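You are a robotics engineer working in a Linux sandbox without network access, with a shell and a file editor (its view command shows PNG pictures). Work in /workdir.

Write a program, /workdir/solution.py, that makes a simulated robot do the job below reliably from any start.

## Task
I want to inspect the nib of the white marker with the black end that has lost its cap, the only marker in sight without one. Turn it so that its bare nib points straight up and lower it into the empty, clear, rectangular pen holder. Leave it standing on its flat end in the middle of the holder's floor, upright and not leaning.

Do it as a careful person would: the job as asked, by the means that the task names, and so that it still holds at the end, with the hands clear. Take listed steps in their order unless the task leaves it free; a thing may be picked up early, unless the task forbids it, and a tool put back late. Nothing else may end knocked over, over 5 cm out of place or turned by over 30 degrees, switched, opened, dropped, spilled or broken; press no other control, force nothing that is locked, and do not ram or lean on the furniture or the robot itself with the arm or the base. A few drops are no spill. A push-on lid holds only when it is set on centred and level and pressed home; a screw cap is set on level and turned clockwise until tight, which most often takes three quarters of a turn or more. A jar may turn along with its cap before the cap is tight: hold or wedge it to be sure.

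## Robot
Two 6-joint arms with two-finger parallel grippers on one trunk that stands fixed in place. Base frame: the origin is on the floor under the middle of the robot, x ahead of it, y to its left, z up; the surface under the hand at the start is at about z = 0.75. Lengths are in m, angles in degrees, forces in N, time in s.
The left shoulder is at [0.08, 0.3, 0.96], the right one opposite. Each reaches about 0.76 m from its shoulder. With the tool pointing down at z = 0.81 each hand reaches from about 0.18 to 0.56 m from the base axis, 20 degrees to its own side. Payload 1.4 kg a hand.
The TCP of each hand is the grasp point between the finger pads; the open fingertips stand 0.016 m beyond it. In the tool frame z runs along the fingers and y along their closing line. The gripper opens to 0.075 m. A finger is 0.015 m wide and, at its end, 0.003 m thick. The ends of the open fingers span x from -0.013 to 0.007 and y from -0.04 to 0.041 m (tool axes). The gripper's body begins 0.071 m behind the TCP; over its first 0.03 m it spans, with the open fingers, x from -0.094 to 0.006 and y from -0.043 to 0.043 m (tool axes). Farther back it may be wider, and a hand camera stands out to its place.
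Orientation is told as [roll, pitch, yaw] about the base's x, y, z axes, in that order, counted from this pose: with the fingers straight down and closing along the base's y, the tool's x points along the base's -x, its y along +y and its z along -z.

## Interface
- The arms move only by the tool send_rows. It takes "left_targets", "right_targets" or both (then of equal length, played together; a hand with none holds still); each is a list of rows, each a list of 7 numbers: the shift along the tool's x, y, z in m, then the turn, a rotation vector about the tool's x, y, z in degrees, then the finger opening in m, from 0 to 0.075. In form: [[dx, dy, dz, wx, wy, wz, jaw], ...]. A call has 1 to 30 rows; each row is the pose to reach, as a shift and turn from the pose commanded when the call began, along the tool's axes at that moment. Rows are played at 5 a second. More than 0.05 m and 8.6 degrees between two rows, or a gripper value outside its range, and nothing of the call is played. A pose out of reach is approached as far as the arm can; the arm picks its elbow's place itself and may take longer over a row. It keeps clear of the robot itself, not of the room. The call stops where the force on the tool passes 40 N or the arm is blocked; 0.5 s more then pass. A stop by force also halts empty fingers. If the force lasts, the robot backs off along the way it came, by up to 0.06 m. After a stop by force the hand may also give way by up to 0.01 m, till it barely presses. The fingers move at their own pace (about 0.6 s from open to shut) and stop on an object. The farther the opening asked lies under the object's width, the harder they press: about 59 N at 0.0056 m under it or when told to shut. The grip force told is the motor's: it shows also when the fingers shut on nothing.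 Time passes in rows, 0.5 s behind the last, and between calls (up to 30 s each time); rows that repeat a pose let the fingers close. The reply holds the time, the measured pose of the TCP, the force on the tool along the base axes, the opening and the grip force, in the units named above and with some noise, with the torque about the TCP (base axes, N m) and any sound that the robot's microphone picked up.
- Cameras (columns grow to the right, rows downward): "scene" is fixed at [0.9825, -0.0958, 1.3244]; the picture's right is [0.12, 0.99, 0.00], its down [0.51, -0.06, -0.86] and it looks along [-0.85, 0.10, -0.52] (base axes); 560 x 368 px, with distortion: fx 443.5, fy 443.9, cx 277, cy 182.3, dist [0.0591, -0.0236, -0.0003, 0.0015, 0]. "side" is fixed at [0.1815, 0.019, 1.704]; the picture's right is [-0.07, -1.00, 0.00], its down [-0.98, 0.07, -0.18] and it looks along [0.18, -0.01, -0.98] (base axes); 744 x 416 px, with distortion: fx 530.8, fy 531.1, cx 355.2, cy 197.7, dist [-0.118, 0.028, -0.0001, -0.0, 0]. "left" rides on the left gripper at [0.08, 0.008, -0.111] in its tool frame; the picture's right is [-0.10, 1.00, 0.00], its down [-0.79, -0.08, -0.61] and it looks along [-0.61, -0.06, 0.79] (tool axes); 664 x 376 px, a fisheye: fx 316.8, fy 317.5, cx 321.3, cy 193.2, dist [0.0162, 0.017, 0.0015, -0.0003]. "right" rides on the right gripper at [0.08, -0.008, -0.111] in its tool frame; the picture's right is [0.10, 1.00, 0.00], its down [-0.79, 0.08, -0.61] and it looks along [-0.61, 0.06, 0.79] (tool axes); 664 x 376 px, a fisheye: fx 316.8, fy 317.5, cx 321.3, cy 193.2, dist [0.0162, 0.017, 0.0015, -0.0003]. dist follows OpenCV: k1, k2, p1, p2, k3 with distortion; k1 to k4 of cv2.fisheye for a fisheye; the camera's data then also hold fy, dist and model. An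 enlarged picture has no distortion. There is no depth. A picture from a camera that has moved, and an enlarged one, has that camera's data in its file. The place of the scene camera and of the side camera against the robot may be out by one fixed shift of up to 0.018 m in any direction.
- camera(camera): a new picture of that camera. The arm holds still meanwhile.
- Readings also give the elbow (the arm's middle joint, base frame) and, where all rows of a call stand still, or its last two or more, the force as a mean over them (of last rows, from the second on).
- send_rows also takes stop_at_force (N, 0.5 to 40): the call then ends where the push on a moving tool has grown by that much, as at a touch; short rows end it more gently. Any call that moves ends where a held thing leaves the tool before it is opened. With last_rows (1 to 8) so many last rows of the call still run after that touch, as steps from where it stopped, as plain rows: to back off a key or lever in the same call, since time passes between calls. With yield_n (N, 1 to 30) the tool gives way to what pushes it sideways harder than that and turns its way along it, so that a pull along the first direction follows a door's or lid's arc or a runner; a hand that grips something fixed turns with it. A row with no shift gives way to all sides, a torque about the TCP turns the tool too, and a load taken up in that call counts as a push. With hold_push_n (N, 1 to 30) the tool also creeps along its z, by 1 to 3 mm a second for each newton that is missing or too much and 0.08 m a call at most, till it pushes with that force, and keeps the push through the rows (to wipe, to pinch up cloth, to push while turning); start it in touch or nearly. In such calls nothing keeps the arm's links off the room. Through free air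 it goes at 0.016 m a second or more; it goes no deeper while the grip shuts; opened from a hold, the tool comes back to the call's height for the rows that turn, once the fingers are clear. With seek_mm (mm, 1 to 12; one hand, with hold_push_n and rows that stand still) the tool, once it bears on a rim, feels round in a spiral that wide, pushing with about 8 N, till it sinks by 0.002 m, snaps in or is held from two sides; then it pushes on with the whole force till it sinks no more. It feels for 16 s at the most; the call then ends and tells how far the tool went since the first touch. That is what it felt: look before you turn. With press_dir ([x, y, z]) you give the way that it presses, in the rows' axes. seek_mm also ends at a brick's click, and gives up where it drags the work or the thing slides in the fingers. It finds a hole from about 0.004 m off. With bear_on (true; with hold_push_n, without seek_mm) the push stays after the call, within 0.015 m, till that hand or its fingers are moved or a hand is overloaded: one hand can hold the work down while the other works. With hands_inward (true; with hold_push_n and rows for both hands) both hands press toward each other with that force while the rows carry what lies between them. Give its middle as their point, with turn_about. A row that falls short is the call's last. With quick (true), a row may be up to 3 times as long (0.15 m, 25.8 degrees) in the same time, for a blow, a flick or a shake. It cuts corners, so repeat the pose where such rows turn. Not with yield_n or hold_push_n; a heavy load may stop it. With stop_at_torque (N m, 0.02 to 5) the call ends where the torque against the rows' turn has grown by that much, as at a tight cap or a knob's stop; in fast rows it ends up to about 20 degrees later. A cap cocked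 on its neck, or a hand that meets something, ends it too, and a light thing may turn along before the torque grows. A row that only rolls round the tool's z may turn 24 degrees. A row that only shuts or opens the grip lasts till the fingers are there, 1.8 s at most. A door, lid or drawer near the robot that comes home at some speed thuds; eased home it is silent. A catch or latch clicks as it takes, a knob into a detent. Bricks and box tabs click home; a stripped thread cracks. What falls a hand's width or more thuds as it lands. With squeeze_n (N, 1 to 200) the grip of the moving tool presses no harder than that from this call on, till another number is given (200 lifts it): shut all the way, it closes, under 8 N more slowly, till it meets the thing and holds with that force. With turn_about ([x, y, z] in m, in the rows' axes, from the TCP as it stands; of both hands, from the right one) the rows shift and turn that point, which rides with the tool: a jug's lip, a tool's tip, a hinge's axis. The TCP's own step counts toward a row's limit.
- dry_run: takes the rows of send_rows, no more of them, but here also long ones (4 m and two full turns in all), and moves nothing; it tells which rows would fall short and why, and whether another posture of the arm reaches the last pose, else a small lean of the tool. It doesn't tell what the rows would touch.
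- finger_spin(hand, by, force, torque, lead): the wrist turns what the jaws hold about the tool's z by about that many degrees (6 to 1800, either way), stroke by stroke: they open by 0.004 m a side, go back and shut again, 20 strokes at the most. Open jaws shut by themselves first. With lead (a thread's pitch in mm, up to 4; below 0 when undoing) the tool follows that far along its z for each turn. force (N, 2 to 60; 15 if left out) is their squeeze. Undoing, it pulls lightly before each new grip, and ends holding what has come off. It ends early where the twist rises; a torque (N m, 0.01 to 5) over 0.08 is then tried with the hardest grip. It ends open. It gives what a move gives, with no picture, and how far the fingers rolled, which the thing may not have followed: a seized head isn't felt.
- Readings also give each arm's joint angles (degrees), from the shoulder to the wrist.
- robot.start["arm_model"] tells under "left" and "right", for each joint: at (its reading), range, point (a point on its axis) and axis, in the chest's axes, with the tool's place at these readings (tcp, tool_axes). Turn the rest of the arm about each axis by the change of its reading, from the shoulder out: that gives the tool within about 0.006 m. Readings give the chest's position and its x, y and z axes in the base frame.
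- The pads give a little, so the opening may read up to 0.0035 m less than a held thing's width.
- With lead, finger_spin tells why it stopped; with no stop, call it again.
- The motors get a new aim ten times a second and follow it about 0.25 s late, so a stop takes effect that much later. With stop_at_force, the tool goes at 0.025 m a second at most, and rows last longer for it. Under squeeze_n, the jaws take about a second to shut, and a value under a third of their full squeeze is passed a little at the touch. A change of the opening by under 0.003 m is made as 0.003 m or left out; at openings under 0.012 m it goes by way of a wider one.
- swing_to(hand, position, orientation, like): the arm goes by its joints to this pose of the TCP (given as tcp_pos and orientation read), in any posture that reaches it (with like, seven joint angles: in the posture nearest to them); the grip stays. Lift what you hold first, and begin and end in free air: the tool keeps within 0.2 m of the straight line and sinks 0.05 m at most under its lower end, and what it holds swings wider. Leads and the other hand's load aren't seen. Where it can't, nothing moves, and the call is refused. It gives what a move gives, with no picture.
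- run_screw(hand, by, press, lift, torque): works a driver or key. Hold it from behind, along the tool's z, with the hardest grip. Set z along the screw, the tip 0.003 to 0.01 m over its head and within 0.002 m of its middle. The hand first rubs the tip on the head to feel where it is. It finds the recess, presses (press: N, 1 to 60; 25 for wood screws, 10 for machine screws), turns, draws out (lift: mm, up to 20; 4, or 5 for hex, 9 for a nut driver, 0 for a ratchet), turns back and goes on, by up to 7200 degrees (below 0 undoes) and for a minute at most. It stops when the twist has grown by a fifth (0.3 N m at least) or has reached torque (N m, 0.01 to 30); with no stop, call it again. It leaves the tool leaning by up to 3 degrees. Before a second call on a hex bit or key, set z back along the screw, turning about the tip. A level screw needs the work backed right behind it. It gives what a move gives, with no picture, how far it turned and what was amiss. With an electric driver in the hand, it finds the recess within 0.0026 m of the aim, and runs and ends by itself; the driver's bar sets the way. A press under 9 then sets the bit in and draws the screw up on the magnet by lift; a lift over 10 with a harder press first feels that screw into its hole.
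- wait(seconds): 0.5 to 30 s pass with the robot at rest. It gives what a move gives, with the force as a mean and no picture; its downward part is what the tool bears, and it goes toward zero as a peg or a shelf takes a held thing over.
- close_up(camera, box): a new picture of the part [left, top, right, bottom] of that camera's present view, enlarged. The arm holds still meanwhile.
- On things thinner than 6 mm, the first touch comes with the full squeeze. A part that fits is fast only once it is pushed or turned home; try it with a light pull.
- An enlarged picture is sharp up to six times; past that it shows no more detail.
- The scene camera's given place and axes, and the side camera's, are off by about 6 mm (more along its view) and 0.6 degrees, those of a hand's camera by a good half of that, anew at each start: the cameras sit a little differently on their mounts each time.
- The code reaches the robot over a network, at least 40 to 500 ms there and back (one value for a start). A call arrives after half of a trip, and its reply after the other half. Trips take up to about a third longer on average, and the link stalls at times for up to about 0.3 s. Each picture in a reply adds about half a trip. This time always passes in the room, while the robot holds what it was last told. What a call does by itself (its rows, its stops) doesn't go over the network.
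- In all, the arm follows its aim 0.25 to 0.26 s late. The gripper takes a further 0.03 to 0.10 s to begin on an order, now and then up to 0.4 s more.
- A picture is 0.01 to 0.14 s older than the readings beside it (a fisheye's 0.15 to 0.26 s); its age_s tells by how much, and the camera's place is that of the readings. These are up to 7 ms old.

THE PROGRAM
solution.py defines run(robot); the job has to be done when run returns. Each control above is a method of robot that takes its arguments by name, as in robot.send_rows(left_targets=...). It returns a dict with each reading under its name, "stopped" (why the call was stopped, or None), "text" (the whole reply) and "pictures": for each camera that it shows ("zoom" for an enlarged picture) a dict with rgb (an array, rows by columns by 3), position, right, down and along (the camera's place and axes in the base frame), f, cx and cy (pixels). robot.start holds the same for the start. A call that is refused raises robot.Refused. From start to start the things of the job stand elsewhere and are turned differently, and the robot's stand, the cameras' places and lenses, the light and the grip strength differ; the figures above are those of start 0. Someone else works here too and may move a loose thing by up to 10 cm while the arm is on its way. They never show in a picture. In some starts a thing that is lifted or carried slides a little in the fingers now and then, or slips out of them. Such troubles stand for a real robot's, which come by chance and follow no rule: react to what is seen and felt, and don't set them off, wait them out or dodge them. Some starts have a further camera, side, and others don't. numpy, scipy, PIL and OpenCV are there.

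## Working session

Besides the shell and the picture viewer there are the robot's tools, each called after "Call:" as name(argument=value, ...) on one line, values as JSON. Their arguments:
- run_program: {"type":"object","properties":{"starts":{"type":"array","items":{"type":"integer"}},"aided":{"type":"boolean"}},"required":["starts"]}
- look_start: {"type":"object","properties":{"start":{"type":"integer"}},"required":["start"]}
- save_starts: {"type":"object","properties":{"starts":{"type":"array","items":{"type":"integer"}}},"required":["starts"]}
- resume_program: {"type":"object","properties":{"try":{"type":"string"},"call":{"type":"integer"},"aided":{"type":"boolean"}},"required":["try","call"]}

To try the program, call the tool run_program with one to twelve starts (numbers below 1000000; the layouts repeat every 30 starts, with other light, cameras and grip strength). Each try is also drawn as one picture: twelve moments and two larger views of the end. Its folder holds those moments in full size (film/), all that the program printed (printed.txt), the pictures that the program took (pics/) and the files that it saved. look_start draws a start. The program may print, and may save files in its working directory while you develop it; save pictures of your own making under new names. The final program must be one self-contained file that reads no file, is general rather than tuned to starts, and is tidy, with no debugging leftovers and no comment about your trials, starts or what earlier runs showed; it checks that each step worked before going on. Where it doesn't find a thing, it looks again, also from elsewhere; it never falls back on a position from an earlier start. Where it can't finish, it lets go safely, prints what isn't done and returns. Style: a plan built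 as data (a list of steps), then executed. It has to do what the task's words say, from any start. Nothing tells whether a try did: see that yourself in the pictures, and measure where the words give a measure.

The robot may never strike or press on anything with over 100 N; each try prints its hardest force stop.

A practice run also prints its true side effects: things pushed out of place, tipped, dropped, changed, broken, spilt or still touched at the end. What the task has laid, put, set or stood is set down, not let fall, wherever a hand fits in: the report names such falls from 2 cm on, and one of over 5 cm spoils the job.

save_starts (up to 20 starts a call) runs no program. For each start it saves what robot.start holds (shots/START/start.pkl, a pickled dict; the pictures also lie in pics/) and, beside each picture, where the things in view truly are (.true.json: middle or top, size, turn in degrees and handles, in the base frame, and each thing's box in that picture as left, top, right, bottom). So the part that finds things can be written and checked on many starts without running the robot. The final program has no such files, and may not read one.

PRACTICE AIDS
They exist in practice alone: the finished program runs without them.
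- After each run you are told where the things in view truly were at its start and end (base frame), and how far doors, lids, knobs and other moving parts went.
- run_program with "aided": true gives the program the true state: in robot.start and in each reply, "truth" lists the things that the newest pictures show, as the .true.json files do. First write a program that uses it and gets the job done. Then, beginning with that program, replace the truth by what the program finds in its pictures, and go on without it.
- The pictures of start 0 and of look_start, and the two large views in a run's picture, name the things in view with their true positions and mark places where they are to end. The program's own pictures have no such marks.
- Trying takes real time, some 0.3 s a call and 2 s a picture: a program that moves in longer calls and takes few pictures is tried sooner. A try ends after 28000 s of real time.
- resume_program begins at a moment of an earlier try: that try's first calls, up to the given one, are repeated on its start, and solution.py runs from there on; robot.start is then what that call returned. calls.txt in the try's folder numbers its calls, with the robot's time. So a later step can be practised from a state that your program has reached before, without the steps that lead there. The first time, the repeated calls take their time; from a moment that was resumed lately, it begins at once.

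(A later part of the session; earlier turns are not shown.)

```bash
cd /workdir; mkdir -p view; cat > mont.py <<'E'
import cv2, numpy as np, sys
def mont(imgs, cols, out, scale=1.0, labels=None):
    H=max(i.shape[0] for i in imgs); W=max(i.shape[1] for i in imgs)
    rows=(len(imgs)+cols-1)//cols
    M=np.zeros((rows*H,cols*W,3),np.uint8)
    for k,i in enumerate(imgs):
        i=i.copy()
        if i.ndim==2: i=cv2.cvtColor(i,cv2.COLOR_GRAY2BGR)
        if labels: cv2.putText(i,str(labels[k]),(5,20),0,0.6,(0,0,255),2)
        M[k//cols*H:k//cols*H+i.shape[0],k%cols*W:k%cols*W+i.shape[1]]=i
    if scale!=1: M=cv2.resize(M,None,fx=scale,fy=scale,interpolation=cv2.INTER_AREA if scale<1 else cv2.INTER_CUBIC)
    cv2.imwrite(out,M)
if __name__=='__main__':
    out=sys.argv[1]; cols=int(sys.argv[2]); sc=float(sys.argv[3])
    mont([cv2.imread(f) for f in sys.argv[4:]],cols,out,sc,[f.replace('shots/','').replace('pics/','')[-28:] for f in sys.argv[4:]])
E
python3 mont.py view/a.png 3 1 $(for i in 1 2 3 4 5 7 15 17 26; do echo shots/$i/pics/000_scene.png; done)
python3 mont.py view/b.png 3 0.85 $(for i in 1 2 3 4 5 7 15 18 26; do echo shots/$i/pics/000_side.png; done)
```

```text
(no output)
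```

View /workdir/view/a.png

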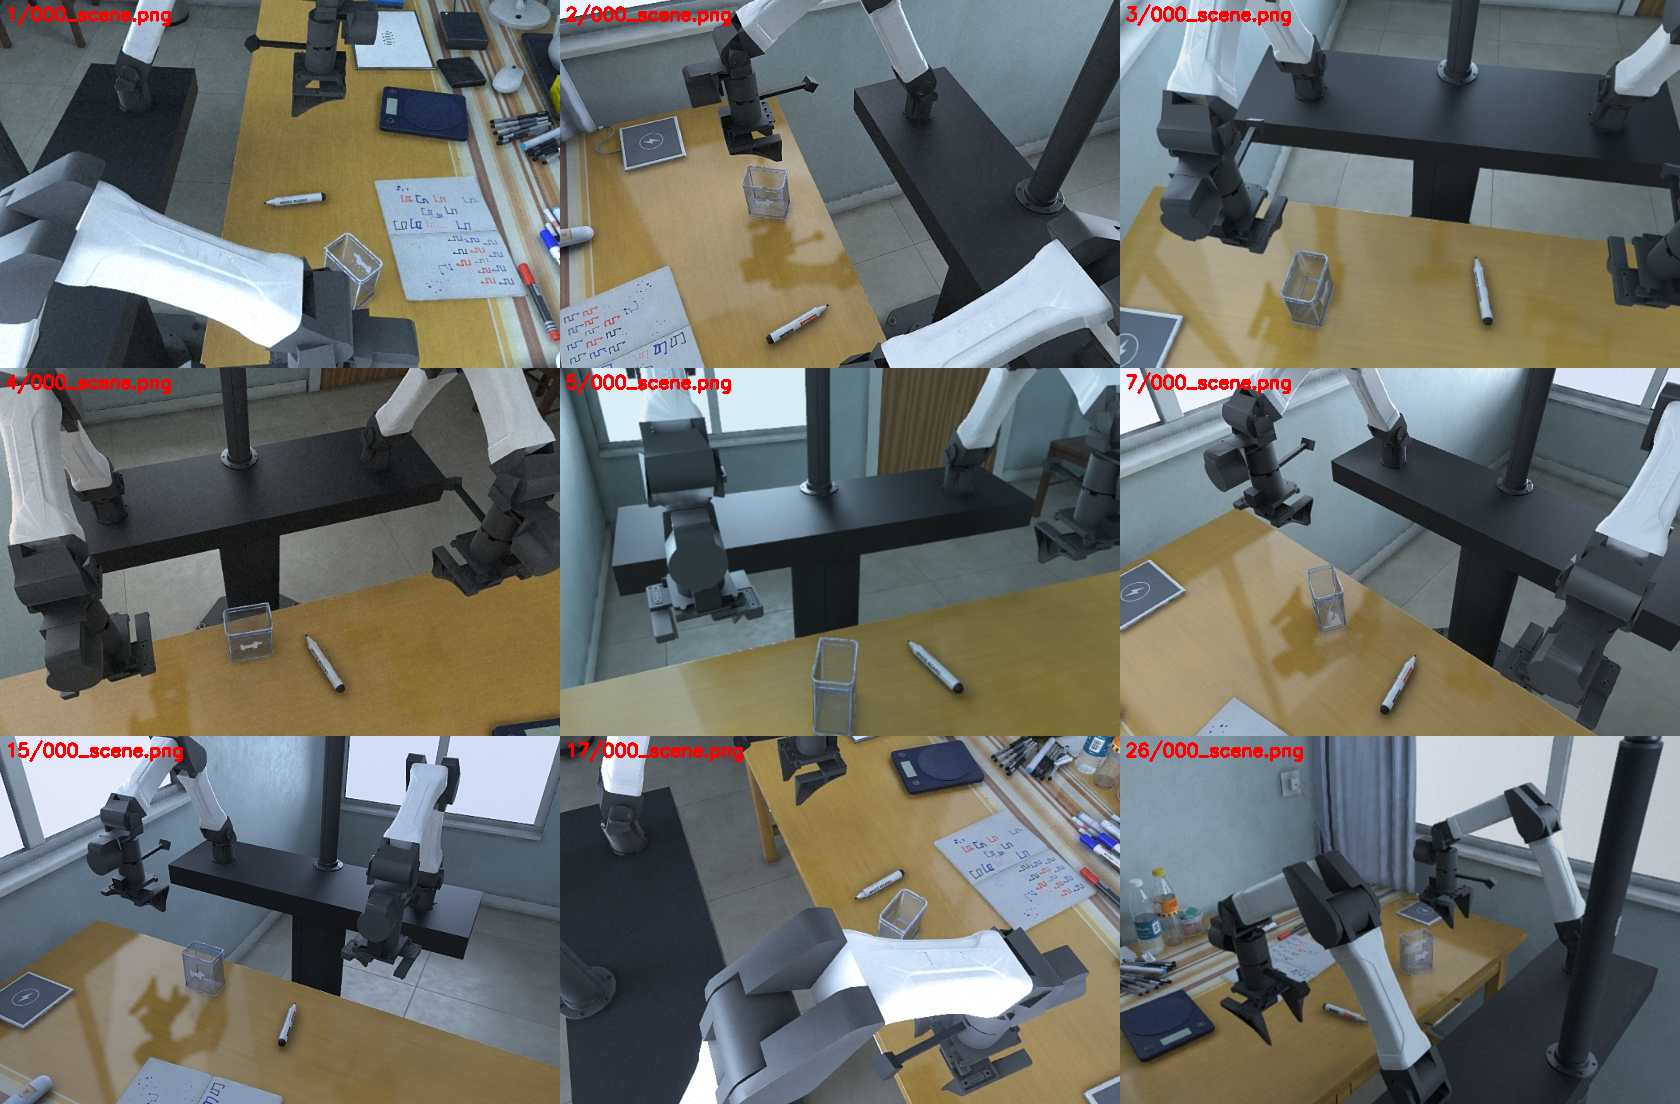

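View /workdir/view/b.png

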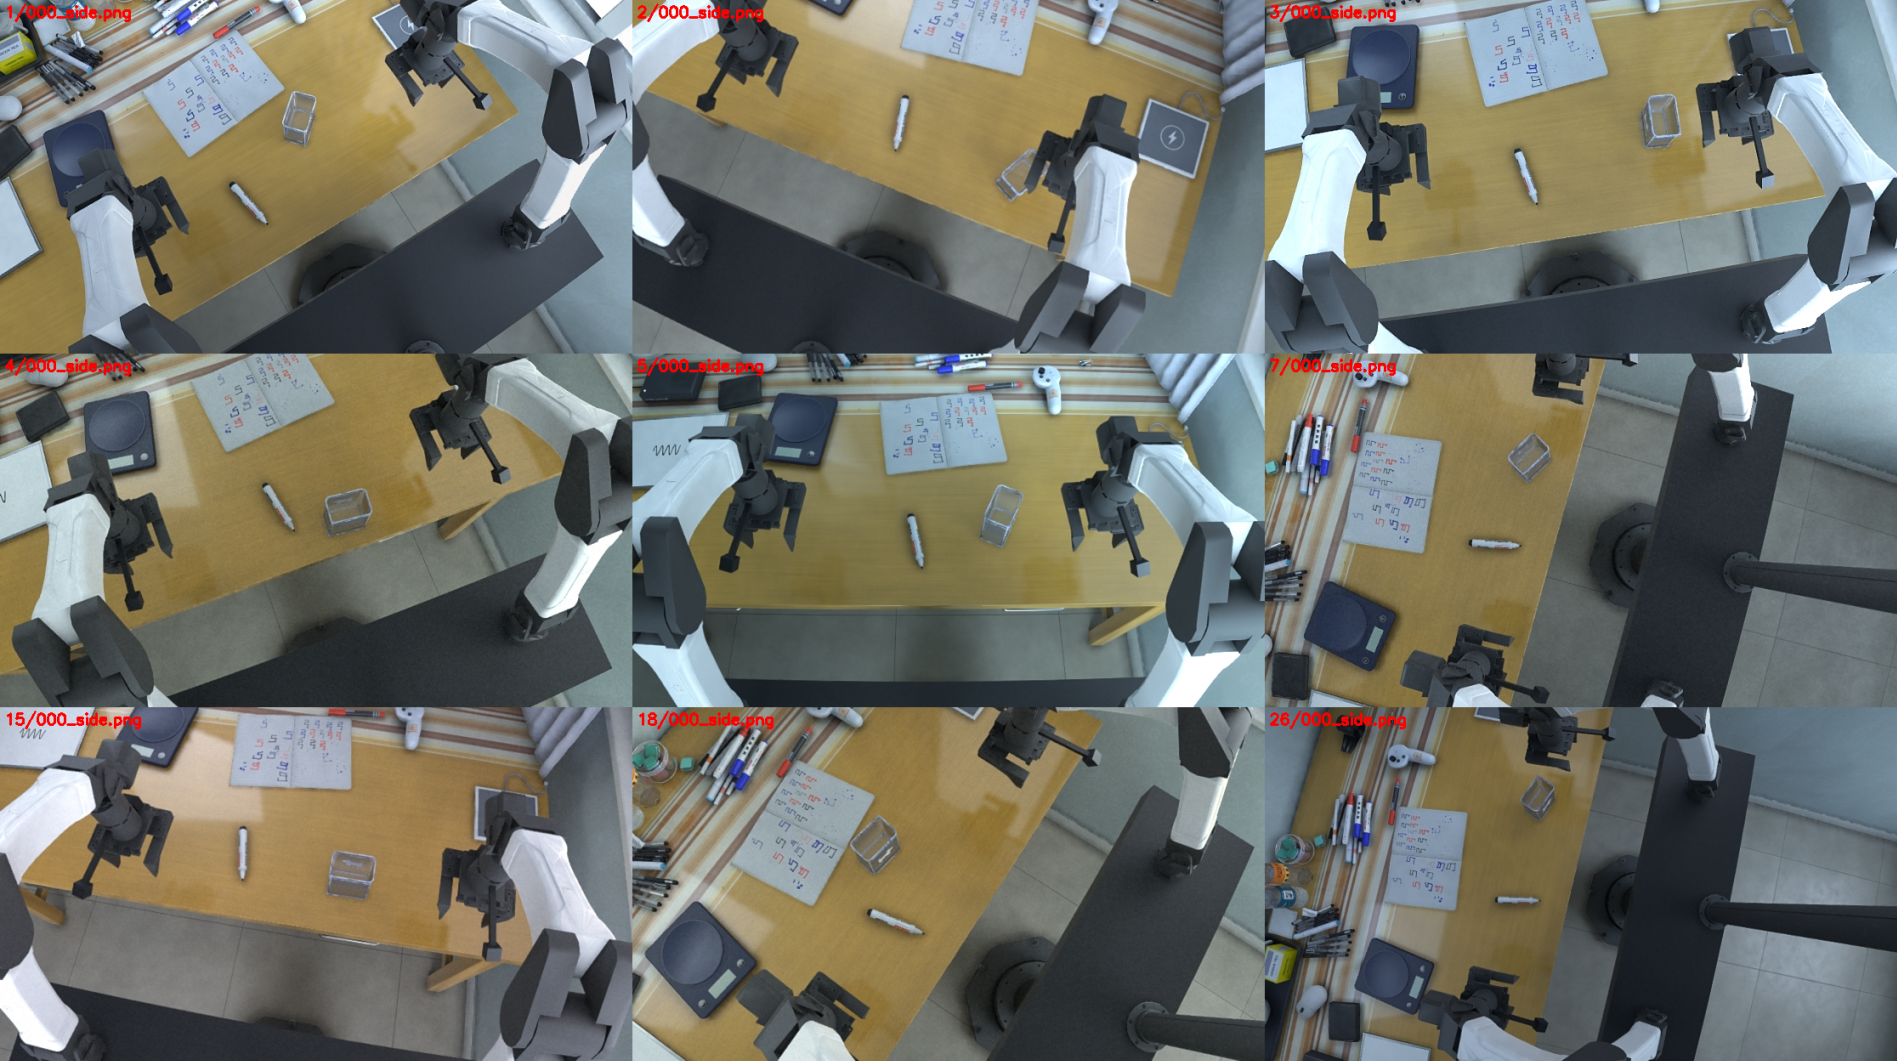

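```bash
cd /workdir; cat > lib0.py <<'E'
import numpy as np, cv2, pickle, time
from scipy.spatial.transform import Rotation as Rot
R0=np.diag([-1.,1,-1])
def ori2R(o): return Rot.from_euler('xyz',o,degrees=True).as_matrix()@R0
def R2ori(R): return Rot.from_matrix(R@R0).as_euler('xyz',degrees=True)
def unit(v): v=np.asarray(v,float); return v/np.linalg.norm(v)
def rot(axis,deg): return Rot.from_rotvec(unit(axis)*np.radians(deg)).as_matrix()
class Cam:
    def __init__(s,p):
        s.p=np.array(p['position'],float)
        R=np.array([p['right'],p['down'],p['along']],float).T
        u,_,vt=np.linalg.svd(R); s.R=u@vt
        s.fx=p['f']; s.fy=p.get('fy',p['f']); s.cx=p['cx']; s.cy=p['cy']
        s.model=p.get('model'); s.dist=np.array(p.get('dist',[0]*5),float); s.rgb=p.get('rgb')
    def proj(s,P):
        X=(np.asarray(P,float)-s.p)@s.R
        if s.model=='fisheye':
            r=np.hypot(X[...,0],X[...,1])+1e-12; t=np.arctan2(r,X[...,2]); k=s.dist; t2=t*t
            d=t*(1+t2*(k[0]+t2*(k[1]+t2*(k[2]+t2*k[3]))))/r
            x,y=X[...,0]*d,X[...,1]*d
        else:
            x,y=X[...,0]/X[...,2],X[...,1]/X[...,2]
            if s.model:
                k1,k2,p1,p2,k3=s.dist; r2=x*x+y*y; g=1+r2*(k1+r2*(k2+r2*k3))
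                x,y=x*g+2*p1*x*y+p2*(r2+2*x*x),y*g+p1*(r2+2*y*y)+2*p2*x*y
        return np.stack([s.fx*x+s.cx,s.fy*y+s.cy],-1)
class Arm:
    def __init__(s,start,hand):
        m=start['arm_model'][hand]; s.idx=[i for i,a in enumerate(m['axis']) if np.linalg.norm(a)>0.5]
        A=np.array(start['chest axes']).T; c=np.array(start['chest position'])
        s.at=np.array(m['at'])[s.idx]; s.rng=np.array(m['range'])[s.idx]
        s.pt=np.array(m['point'])[s.idx]@A.T+c; ax=np.array(m['axis'])[s.idx]@A.T; s.ax=ax/np.linalg.norm(ax,axis=1)[:,None]
        s.tcp=A@np.array(m['tcp'])+c; u,_,vt=np.linalg.svd(A@np.array(m['tool_axes']).T); s.Rt=u@vt
    def fk(s,q):
        R=np.eye(3); t=np.zeros(3); pts=[]; axs=[]
        Q=Rot.from_rotvec(s.ax*np.radians(np.asarray(q)-s.at)[:,None]).as_matrix()
        for i in range(6):
            pts.append(R@s.pt[i]+t); axs.append(R@s.ax[i])
            t=t+R@(s.pt[i]-Q[i]@s.pt[i]); R=R@Q[i]
        return R@s.tcp+t,R@s.Rt,np.array(pts),np.array(axs)
    def ik(s,p,R,q0=None,it=40):
        q=np.array(s.at if q0 is None else q0,float)
        for _ in range(it):
            pp,RR,pts,axs=s.fk(q)
            e=np.r_[p-pp,0.2*Rot.from_matrix(R@RR.T).as_rotvec()]
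            if np.linalg.norm(e)<1e-4: break
            J=np.vstack([np.cross(axs,pp-pts).T,0.2*axs.T])
            dq=np.degrees(J.T@np.linalg.solve(J@J.T+1e-4*np.eye(6),e))
            dq*=min(1,25/max(abs(dq).max(),1e-9))
            q=np.clip(q+dq,s.rng[:,0],s.rng[:,1])
        return q,np.linalg.norm(e)
    def margin(s,q): return min((q-s.rng[:,0]).min(),(s.rng[:,1]-q).min())
def pose(r,h): return np.array(r[h+'_tcp_pos'],float),ori2R(r[h+'_orientation'])
E
cat > ex1.py <<'E'
LOG=[]
def run(robot):
    st=robot.start; r=st
    cmd={h:pose(st,h) for h in('left','right')}
    def keep(tag,x): LOG.append((tag,x)); return x
    def move(h,p,R,jaw=0.075):
        p0,Rc=cmd[h]; d=Rc.T@(np.array(p)-p0); w=Rot.from_matrix(Rc.T@R).as_rotvec(degrees=True)
        n=int(max(np.linalg.norm(d)/0.03,np.linalg.norm(w)/7))+1
        x=robot.send_rows(**{h+'_targets':[[*(d*k/n),*(w*k/n),jaw] for k in list(range(1,n+1))+[n]]})
        cmd[h]=(np.array(p,float),R); print(x['text'],list(x['pictures'])); return keep('move',x)
    def zoom(c,P,half,pic=None):
        pic=pic or keep(c,robot.camera(camera=c))['pictures'][c]
        u=Cam(pic).proj(P); x=keep('zoom',robot.close_up(camera=c,box=[int(u[0]-half),int(u[1]-half),int(u[0]+half),int(u[1]+half)]))
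        z=x['pictures']['zoom']; print(x['text'],{k:(v if k!='rgb' else v.shape) for k,v in z.items()})
    T={t['name']:t for t in st['truth']} if isinstance(st['truth'],list) else None
    print(st['truth'])
    M=np.array([0.457,0.087,0.758]); H=np.array([0.388,-0.131,0.801])
    zoom('side',M,45,st['pictures']['side']); zoom('side',H,45,st['pictures']['side']); zoom('scene',H,50,st['pictures']['scene'])
    move('left',[0.45,0.13,0.85],rot([0,0,1],13)@R0)
    zoom('left',M,150)
    move('left',[0.42,0.11,0.92],rot([0,0,1],-90)@R0)
    zoom('left',M,150)
    zoom('right',H,130)
    zoom('scene',[0.42,0.11,0.96],70)
    move('left',[0.42,0.11,0.92],R0,0.017)
    zoom('scene',[0.42,0.11,0.96],70)
    pickle.dump(LOG,open('log.pkl','wb'))
E
cat lib0.py ex1.py > solution.py
```

```text
(no output)
```

Call:
run_program(starts=[0], aided=true)

```text
start 0: the program crashed; ended at 3 s after 6 calls; force stops 0; side effects: none; picture: runs/003_start0/film.png
truly, at the start (base frame, m): black dry-wipe marker middle [0.457, 0.087, 0.758], turned -167.0 degrees; pen holder middle [0.388, -0.131, 0.801], turned -145.0 degrees; scale tare key middle [0.673, 0.335, 0.766], slid to -0.0 (shut 0.0, open 0.002); charging pad middle [0.65, -0.485, 0.754], turned -90.0 degrees; scale power key middle [0.688, 0.446, 0.766], slid to -0.0 (shut 0.0, open 0.002); desk scale middle [0.756, 0.38, 0.759], turned -98.0 degrees; exercise book's left page middle [0.739, 0.099, 0.754], its own corners [[0.627, 0.154, 0.753], [0.644, 0.017, 0.752], [0.852, 0.044, 0.752], [0.835, 0.18, 0.756]], 100% lying open; exercise book cover middle [0.74, 0.097, 0.752], turned to 0.0 degrees (shut 180.0, open 0.0); charging pad lead middle [0.751, -0.528, 0.752]
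truly, at the end (base frame, m): black dry-wipe marker middle [0.457, 0.087, 0.758], turned -167.0 degrees; pen holder middle [0.388, -0.131, 0.801], turned -145.0 degrees; scale tare key middle [0.673, 0.335, 0.766], slid to -0.0 (shut 0.0, open 0.002); exercise book's left page middle [0.739, 0.099, 0.754], its own corners [[0.627, 0.154, 0.753], [0.644, 0.017, 0.752], [0.852, 0.044, 0.752], [0.835, 0.18, 0.756]], 100% lying open; exercise book cover middle [0.74, 0.097, 0.752], turned to 0.0 degrees (shut 180.0, open 0.0); charging pad middle [0.65, -0.485, 0.754], turned -90.0 degrees; exercise book middle [0.757, -0.041, 0.752], turned -83.0 degrees; exercise book's right page middle [0.757, -0.04, 0.754], its own corners [[0.644, 0.016, 0.752], [0.661, -0.121, 0.754], [0.87, -0.095, 0.753], [0.852, 0.042, 0.752]], 100% lying open; scale power key middle [0.688, 0.446, 0.766], slid to -0.0 (shut 0.0, open 0.002); desk scale middle [0.756, 0.38, 0.759], turned -98.0 degrees; charging pad lead middle [0.751, -0.528, 0.752]
truly, parts that move: scale tare key slides from 0 (shut) to 2 (open) mm: -0 at the start, -0 to -0 on the way, -0 at the end; scale power key slides from 0 (shut) to 2 (open) mm: -0 at the start, -0 to -0 on the way, -0 at the end; exercise book cover turns from 180 (shut) to 0 (open) degrees: 0 at the start, 0 to 0 on the way, 0 at the end
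n {'position': array([0.1815, 0.019 , 1.704 ]), 'right': array([-0.0683, -0.9977,  0.    ]), 'down': array([-0.9818,  0.0673, -0.1778]), 'along': array([ 0.1774, -0.0121, -0.9841]), 'f': 2438.3, 'cx': 590.5, 'cy': 456.6, 'age_s': 0.081, 'rgb': (417, 744, 3)}
4.60 times; it has an f, cx and cy of its own {'position': array([0.1815, 0.019 , 1.704 ]), 'right': array([-0.0683, -0.9977,  0.    ]), 'down': array([-0.9818,  0.0673, -0.1778]), 'along': array([ 0.1774, -0.0121, -0.9841]), 'f': 2440.7, 'cx': 16.3, 'cy': 350.8, 'age_s': 0.078, 'rgb': (417, 744, 3)}
3.72 times; it has an f, cx and cy of its own {'position': array([ 0.9825, -0.0958,  1.3244]), 'right': array([0.1163, 0.9932, 0.    ]), 'down': array([ 0.5139, -0.0602, -0.8557]), 'along': array([-0.8499,  0.0995, -0.5175]), 'f': 1647.8, 'cx': 502.3, 'cy': -121.2, 'age_s': 0.086, 'rgb': (369, 560, 3)}
clock: 2.6
left_tcp_pos: [0.4508, 0.1301, 0.854]
left_orientation: [-0.3, -0.3, 12.7]
left_ft_force: [-5.9, 2.6, -0.9]
left_ft_torque: [-0.04, -0.05, -0.05]
left_grip_width: 0.075
left_finger_force: 0.1
left_joint angles: [20.2, 46.9, 0.0, 67.3, 65.4, 89.9, 33.0]
left_elbow: [0.26, 0.226, 1.14]
right_tcp_pos: [0.3976, -0.3024, 0.8844]
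right_orientation: [-0.3, -0.1, 0.1]
right_ft_force: [-1.3, 0.2, 0.4]
right_ft_torque: [0.02, 0.0, -0.04]
right_grip_width: 0.075
right_finger_force: 0.1
right_joint angles: [-0.2, 26.8, 0.0, 93.3, 59.8, 90.3, -0.3]
right_elbow: [0.1991, -0.3001, 1.1961]
left joints allow a turn about the tool's z of: [160.0, -80.0]
chest position: [-0.0001, -0.0001, 0.9601]
chest axes: [[1.0, 0.0, 0.0], [0.0, 1.0, 0.0], [0.0, 0.0, 1.0]] []
Traceback (most recent call last):
  File "solution.py", line 73, in run
    zoom('left',M,150)
    ~~~~^^^^^^^^^^^^^^
  File "solution.py", line 66, in zoom
    u=Cam(pic).proj(P); x=keep('zoom',robot.close_up(camera=c,box=[int(u[0]-half),int(u[1]-half),int(u[0]+half),int(u[1]+half)]))
                                      ~~~~~~~~~~~~~~^^^^^^^^^^^^^^^^^^^^^^^^^^^^^^^^^^^^^^^^^^^^^^^^^^^^^^^^^^^^^^^^^^^^^^^^^^^^
Refused: -48 is not a number from 0 to 376
```

```bash
cd /workdir; python3 - <<'E'
s=open('ex1.py').read()
s=s.replace("box=[int(u[0]-half),int(u[1]-half),int(u[0]+half),int(u[1]+half)]","box=[max(0,int(u[0]-half)),max(0,int(u[1]-half)),min(pic['rgb'].shape[1],int(u[0]+half)),min(pic['rgb'].shape[0],int(u[1]+half))]")
s=s.replace("    print(st['truth'])\n","").replace("print(x['text'],list(x['pictures']))","print(x[h+'_tcp_pos'],x[h+'_orientation'],x[h+'_joint angles'])")
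open('ex1.py','w').write(s)
E
cat lib0.py ex1.py > solution.py
```

```text
(no output)
```

Call:
run_program(starts=[0], aided=true)

```text
start 0: the program ran to its end; ended at 11 s after 16 calls; force stops 0; side effects: none; picture: runs/004_start0/film.png
truly, at the start (base frame, m): black dry-wipe marker middle [0.457, 0.087, 0.758], turned -167.0 degrees; pen holder middle [0.388, -0.131, 0.801], turned -145.0 degrees; scale tare key middle [0.673, 0.335, 0.766], slid to -0.0 (shut 0.0, open 0.002); charging pad middle [0.65, -0.485, 0.754], turned -90.0 degrees; scale power key middle [0.688, 0.446, 0.766], slid to -0.0 (shut 0.0, open 0.002); desk scale middle [0.756, 0.38, 0.759], turned -98.0 degrees; exercise book's left page middle [0.739, 0.099, 0.754], its own corners [[0.627, 0.154, 0.753], [0.644, 0.017, 0.752], [0.852, 0.044, 0.752], [0.835, 0.18, 0.756]], 100% lying open; exercise book cover middle [0.74, 0.097, 0.752], turned to 0.0 degrees (shut 180.0, open 0.0); charging pad lead middle [0.751, -0.528, 0.752]
truly, at the end (base frame, m): black dry-wipe marker middle [0.457, 0.087, 0.758], turned -167.0 degrees; pen holder middle [0.388, -0.131, 0.801], turned -145.0 degrees; charging pad middle [0.65, -0.485, 0.754], turned -90.0 degrees; exercise book's left page middle [0.739, 0.099, 0.754], its own corners [[0.627, 0.154, 0.753], [0.644, 0.017, 0.752], [0.852, 0.044, 0.752], [0.835, 0.18, 0.756]], 100% lying open; exercise book cover middle [0.74, 0.097, 0.752], turned to 0.0 degrees (shut 180.0, open 0.0); scale tare key middle [0.673, 0.335, 0.766], slid to -0.0 (shut 0.0, open 0.002); exercise book middle [0.757, -0.041, 0.752], turned -83.0 degrees; exercise book's right page middle [0.757, -0.04, 0.754], its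 own corners [[0.644, 0.016, 0.752], [0.661, -0.121, 0.754], [0.87, -0.095, 0.753], [0.852, 0.042, 0.752]], 100% lying open; charging pad lead middle [0.751, -0.528, 0.752]; scale power key middle [0.688, 0.446, 0.766], slid to -0.0 (shut 0.0, open 0.002)
truly, parts that move: scale tare key slides from 0 (shut) to 2 (open) mm: -0 at the start, -0 to -0 on the way, -0 at the end; scale power key slides from 0 (shut) to 2 (open) mm: -0 at the start, -0 to -0 on the way, -0 at the end; exercise book cover turns from 180 (shut) to 0 (open) degrees: 0 at the start, 0 to 0 on the way, 0 at the end
.1778]), 'along': array([ 0.1774, -0.0121, -0.9841]), 'f': 2438.3, 'cx': 590.5, 'cy': 456.6, 'age_s': 0.094, 'rgb': (417, 744, 3)}
4.60 times; it has an f, cx and cy of its own {'position': array([0.1815, 0.019 , 1.704 ]), 'right': array([-0.0683, -0.9977,  0.    ]), 'down': array([-0.9818,  0.0673, -0.1778]), 'along': array([ 0.1774, -0.0121, -0.9841]), 'f': 2440.7, 'cx': 16.3, 'cy': 350.8, 'age_s': 0.068, 'rgb': (417, 744, 3)}
3.72 times; it has an f, cx and cy of its own {'position': array([ 0.9825, -0.0958,  1.3244]), 'right': array([0.1163, 0.9932, 0.    ]), 'down': array([ 0.5139, -0.0602, -0.8557]), 'along': array([-0.8499,  0.0995, -0.5175]), 'f': 1647.8, 'cx': 502.3, 'cy': -121.2, 'age_s': 0.066, 'rgb': (369, 560, 3)}
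[0.4511, 0.1306, 0.8545] [-0.4, -0.3, 12.7] [20.1, 46.8, 0.0, 67.4, 65.3, 89.8, 32.8]
1.71 times; it has an f, cx and cy of its own {'position': array([0.3712, 0.1214, 0.9649]), 'right': array([-0.1228,  0.9924, -0.0071]), 'down': array([0.7804, 0.101 , 0.6171]), 'along': array([ 0.6132,  0.0702, -0.7868]), 'f': 541.6, 'cx': 489.1, 'cy': 495.8, 'age_s': 0.194, 'rgb': (664, 664, 3)}
[0.4209, 0.1112, 0.9153] [-0.5, 0.3, -89.7] [32.8, 37.4, 0.0, 69.6, 73.6, 90.0, -56.9]
1.76 times; it has an f, cx and cy of its own {'position': array([0.4305, 0.1912, 1.0264]), 'right': array([ 0.9957, -0.0921, -0.0106]), 'down': array([-0.0666, -0.7902,  0.6093]), 'along': array([-0.0644, -0.6059, -0.7929]), 'f': 556.4, 'cx': 222.4, 'cy': 495.7, 'age_s': 0.181, 'rgb': (664, 664, 3)}
0.84 times; it has an f, cx and cy of its own {'position': array([ 0.3174, -0.3098,  0.9953]), 'right': array([-0.0998,  0.995 , -0.0055]), 'down': array([0.7858, 0.0822, 0.6129]), 'along': array([ 0.6103,  0.0568, -0.7902]), 'f': 267.3, 'cx': 90.6, 'cy': 573.1, 'age_s': 0.188, 'rgb': (664, 664, 3)}
2.64 times; it has an f, cx and cy of its own {'position': array([ 0.9825, -0.0958,  1.3244]), 'right': array([0.1163, 0.9932, 0.    ]), 'down': array([ 0.5139, -0.0602, -0.8557]), 'along': array([-0.8499,  0.0995, -0.5175]), 'f': 1172.1, 'cx': 44.0, 'cy': 169.4, 'age_s': 0.087, 'rgb': (369, 560, 3)}
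[0.4189, 0.1105, 0.9162] [0.3, 0.7, -0.6] [25.3, 41.9, 0.0, 61.9, 77.0, 90.0, 24.6]
2.64 times; it has an f, cx and cy of its own {'position': array([ 0.9825, -0.0958,  1.3244]), 'right': array([0.1163, 0.9932, 0.    ]), 'down': array([ 0.5139, -0.0602, -0.8557]), 'along': array([-0.8499,  0.0995, -0.5175]), 'f': 1172.1, 'cx': 44.0, 'cy': 169.4, 'age_s': 0.095, 'rgb': (369, 560, 3)}
```

```bash
cd /workdir; ls runs/*; d=$(ls -d runs/* | tail -1); ls $d/pics; cat $d/calls.txt
```

```text
runs/003_start0:
calls.txt
film
film.png
pics
printed.txt
solution.py

runs/004_start0:
calls.txt
film
film.png
log.pkl
pics
printed.txt
solution.py
000_left.json
000_left.png
000_right.json
000_right.png
000_scene.json
000_scene.png
000_side.json
000_side.png
001_zoom.json
001_zoom.png
002_zoom.json
002_zoom.png
003_zoom.json
003_zoom.png
005_left.json
005_left.png
006_zoom.json
006_zoom.png
009_left.json
009_left.png
010_zoom.json
010_zoom.png
011_right.json
011_right.png
012_zoom.json
012_zoom.png
013_scene.json
013_scene.png
014_zoom.json
014_zoom.png
016_scene.json
016_scene.png
017_zoom.json
017_zoom.png
1 0.1 s close_up
2 0.2 s close_up
3 0.3 s close_up
4 2.6 s send_rows
5 2.7 s camera
6 2.8 s close_up
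7 6.7 s send_rows
8 6.8 s camera
9 6.9 s close_up
10 7.0 s camera
11 7.2 s close_up
12 7.3 s camera
13 7.4 s close_up
14 10.9 s send_rows
15 10.9 s camera
16 11.1 s close_up
```

```bash
cd /workdir; d=runs/004_start0/pics; python3 mont.py view/a.png 3 1 $d/006_zoom.png $d/010_zoom.png $d/012_zoom.png;  python3 mont.py view/b.png 3 1 $d/00[123]_zoom.png $d/014_zoom.png $d/017_zoom.png $d/009_left.png
```

```text
(no output)
```

View /workdir/view/a.png

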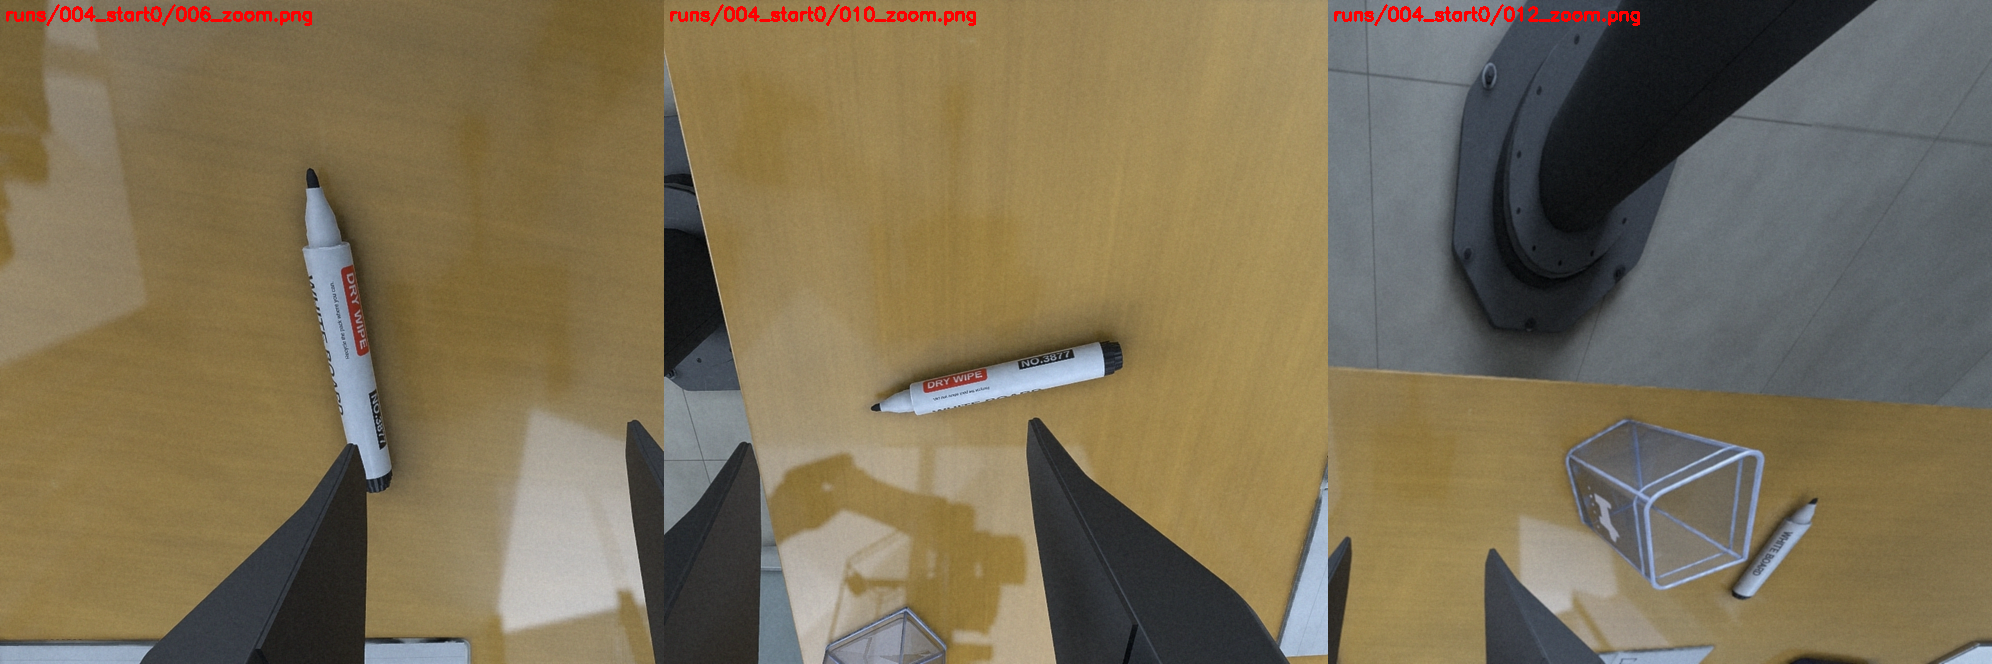

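View /workdir/view/b.png

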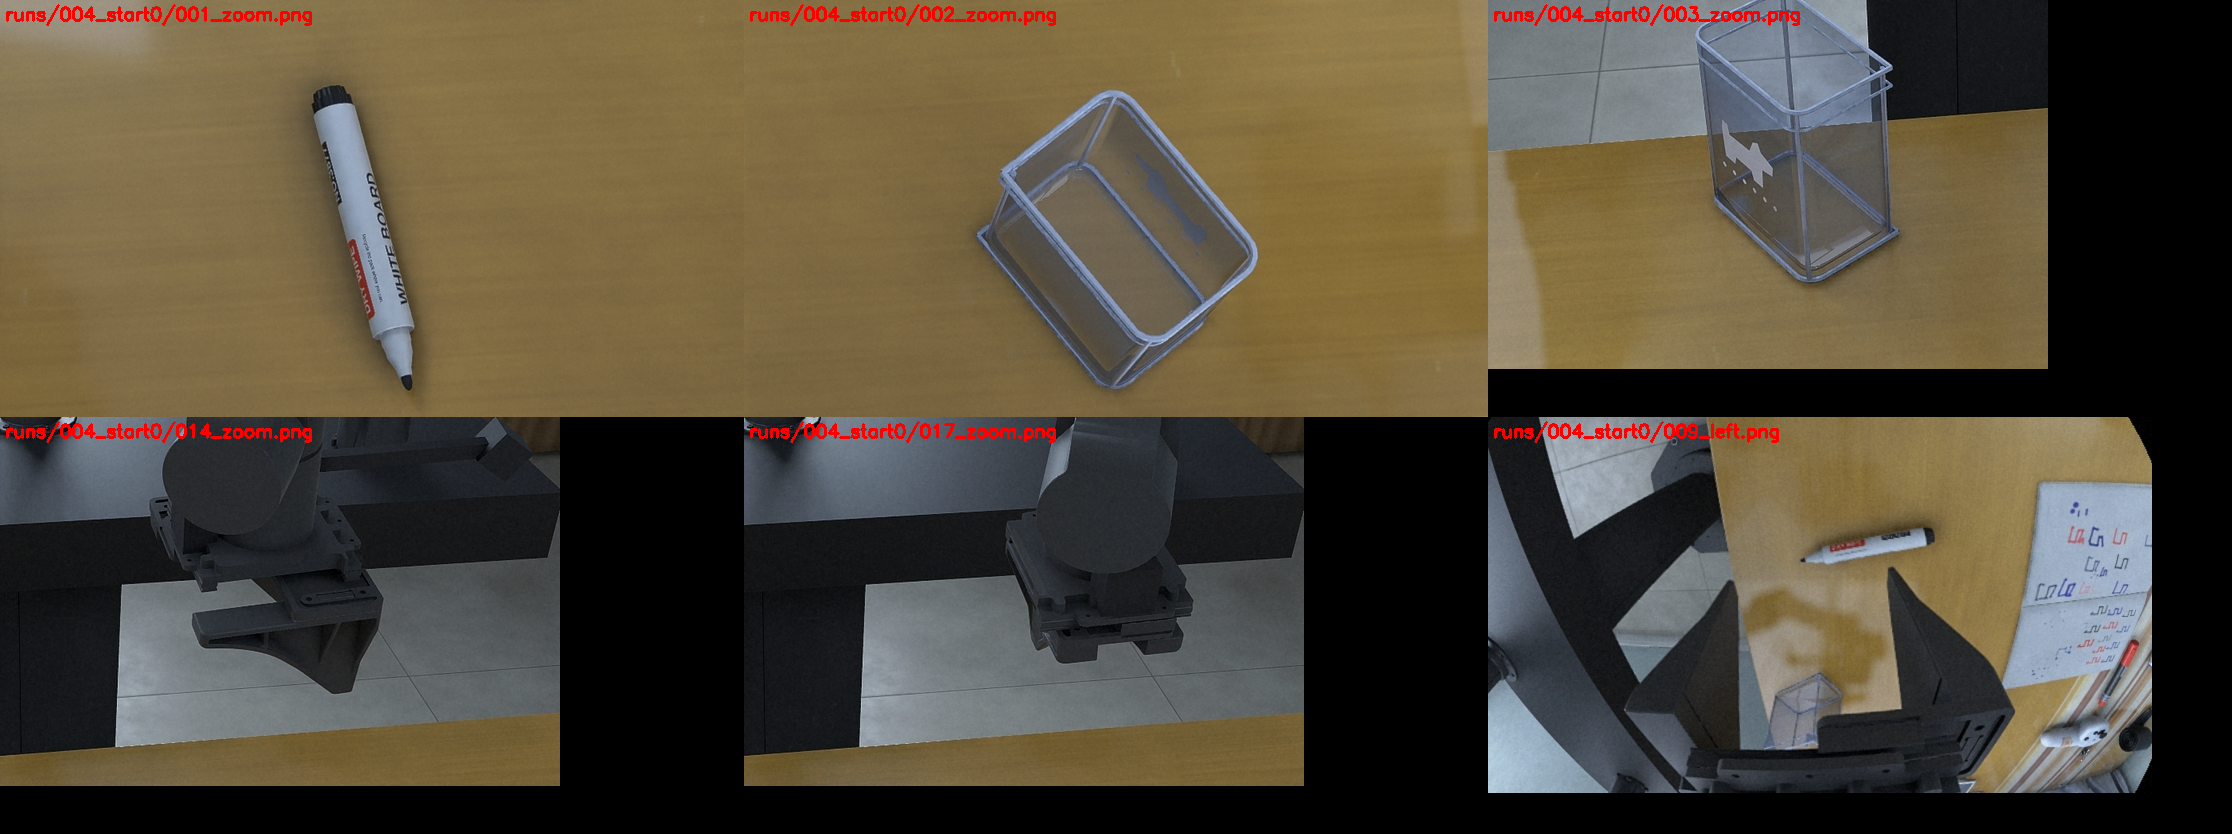

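```bash
cd /workdir; cat > ex2.py <<'E'
LOG=[]
def run(robot):
    st=robot.start
    cmd={h:pose(st,h) for h in('left','right')}
    def keep(tag,x): LOG.append((tag,x)); return x
    def move(h,p,R,jaw=0.075):
        p0,Rc=cmd[h]; d=Rc.T@(np.array(p)-p0); w=Rot.from_matrix(Rc.T@R).as_rotvec(degrees=True)
        n=int(max(np.linalg.norm(d)/0.03,np.linalg.norm(w)/7))+1
        x=robot.send_rows(**{h+'_targets':[[*(d*k/n),*(w*k/n),jaw] for k in list(range(1,n+1))+[n]]})
        cmd[h]=(np.array(p,float),R); print(x[h+'_tcp_pos'],x[h+'_orientation'],x[h+'_joint angles'],x['stopped']); return keep('move',x)
    def zoom(c,P,half,pic=None):
        pic=pic or keep(c,robot.camera(camera=c))['pictures'][c]
        u=Cam(pic).proj(P); x=keep('zoom',robot.close_up(camera=c,box=[max(0,int(u[0]-half)),max(0,int(u[1]-half)),min(pic['rgb'].shape[1],int(u[0]+half)),min(pic['rgb'].shape[0],int(u[1]+half))]))
    M=np.array([0.457,0.087,0.758]); H=np.array([0.388,-0.131,0.801])
    # holder views with right hand
    move('right',[0.40,-0.25,0.95],R0)
    move('right',[0.44,-0.131,0.92],R0)
    zoom('right',H,110)
    move('right',[0.40,-0.25,0.95],R0)
    move('right',[0.40,-0.30,0.89],R0)
    # left gripper seen from above by the side camera: tool y vertical
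    P=np.array([0.45,0.05,0.95])
    move('left',[0.45,0.25,1.0],R0,0.017)
    z=unit([0.7,-0.7,0]); y=unit(st['pictures']['side']['position']-P); z=unit(z-y*(z@y)); R=np.array([np.cross(y,z),y,z]).T
    x=robot.swing_to(hand='left',position=list(P),orientation=list(R2ori(R))); keep('swing',x); print(x['text']); cmd['left']=(P,R)
    zoom('side',P-0.06*z+0.02*R[:,0],75,st['pictures']['side'])
    zoom('side',P-0.03*z-0.02*R[:,0],42,st['pictures']['side'])
    R2=R@rot([0,0,1],90)
    if R2[2,0]>0: R2=R@rot([0,0,1],-90)
    move('left',P,R2,0.017)
    zoom('side',P-0.03*z,42,st['pictures']['side'])
    zoom('scene',P-0.05*z,70,st['pictures']['scene'])
    pickle.dump(LOG,open('log.pkl','wb'))
E
cat lib0.py ex2.py > solution.py
```

```text
(no output)
```

Call:
run_program(starts=[0])

```text
start 0: the program crashed; ended at 8 s after 8 calls; force stops 0; side effects: none; picture: runs/005_start0/film.png
truly, at the start (base frame, m): black dry-wipe marker middle [0.457, 0.087, 0.758], turned -167.0 degrees; pen holder middle [0.388, -0.131, 0.801], turned -145.0 degrees; scale tare key middle [0.673, 0.335, 0.766], slid to -0.0 (shut 0.0, open 0.002); charging pad middle [0.65, -0.485, 0.754], turned -90.0 degrees; scale power key middle [0.688, 0.446, 0.766], slid to -0.0 (shut 0.0, open 0.002); desk scale middle [0.756, 0.38, 0.759], turned -98.0 degrees; exercise book's left page middle [0.739, 0.099, 0.754], its own corners [[0.627, 0.154, 0.753], [0.644, 0.017, 0.752], [0.852, 0.044, 0.752], [0.835, 0.18, 0.756]], 100% lying open; exercise book cover middle [0.74, 0.097, 0.752], turned to 0.0 degrees (shut 180.0, open 0.0); charging pad lead middle [0.751, -0.528, 0.752]
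truly, at the end (base frame, m): black dry-wipe marker middle [0.457, 0.087, 0.758], turned -167.0 degrees; pen holder middle [0.388, -0.131, 0.801], turned -145.0 degrees; scale tare key middle [0.673, 0.335, 0.766], slid to -0.0 (shut 0.0, open 0.002); charging pad middle [0.65, -0.485, 0.754], turned -90.0 degrees; scale power key middle [0.688, 0.446, 0.766], slid to -0.0 (shut 0.0, open 0.002); desk scale middle [0.756, 0.38, 0.759], turned -98.0 degrees; exercise book's left page middle [0.739, 0.099, 0.754], its own corners [[0.627, 0.154, 0.753], [0.644, 0.017, 0.752], [0.852, 0.044, 0.752], [0.835, 0.18, 0.756]], 100% lying open; exercise book cover middle [0.74, 0.097, 0.752], turned to 0.0 degrees (shut 180.0, open 0.0); charging pad lead middle [0.751, -0.528, 0.752]
truly, parts that move: scale tare key slides from 0 (shut) to 2 (open) mm: -0 at the start, -0 to -0 on the way, -0 at the end; scale power key slides from 0 (shut) to 2 (open) mm: -0 at the start, -0 to -0 on the way, -0 at the end; exercise book cover turns from 180 (shut) to 0 (open) degrees: 0 at the start, 0 to 0 on the way, 0 at the end
[0.3981, -0.2502, 0.9456] [0.0, 0.6, -0.1] [7.4, 26.0, 0.0, 80.5, 74.1, 90.0, 7.5] None
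[0.4415, -0.1331, 0.9234] [0.3, -0.5, 0.0] [21.4, 43.8, 0.0, 56.8, 78.7, 89.9, 21.4] None
[0.3999, -0.2477, 0.9469] [-0.1, 0.5, -0.2] [7.8, 26.5, 0.0, 79.5, 74.6, 90.1, 8.0] None
[0.4018, -0.299, 0.895] [-0.2, -0.8, -0.2] [0.2, 26.5, 0.0, 91.1, 61.6, 90.2, 0.4] None
[0.4662, 0.2555, 0.9793] [-0.4, -6.5, 0.0] [5.7, 36.7, 0.0, 55.3, 81.5, 90.2, 5.7] None
Traceback (most recent call last):
  File "solution.py", line 78, in run
    x=robot.swing_to(hand='left',position=list(P),orientation=list(R2ori(R))); keep('swing',x); print(x['text']); cmd['left']=(P,R)
Refused: it found no way there; nothing moved
```

```bash
cd /workdir; d=$(ls -d runs/* | tail -1); ls $d/pics; python3 mont.py view/a.png 3 1 $d/pics/*_zoom.png
```

```text
000_left.json
000_left.png
000_right.json
000_right.png
000_scene.json
000_scene.png
000_side.json
000_side.png
003_right.json
003_right.png
004_zoom.json
004_zoom.png
```

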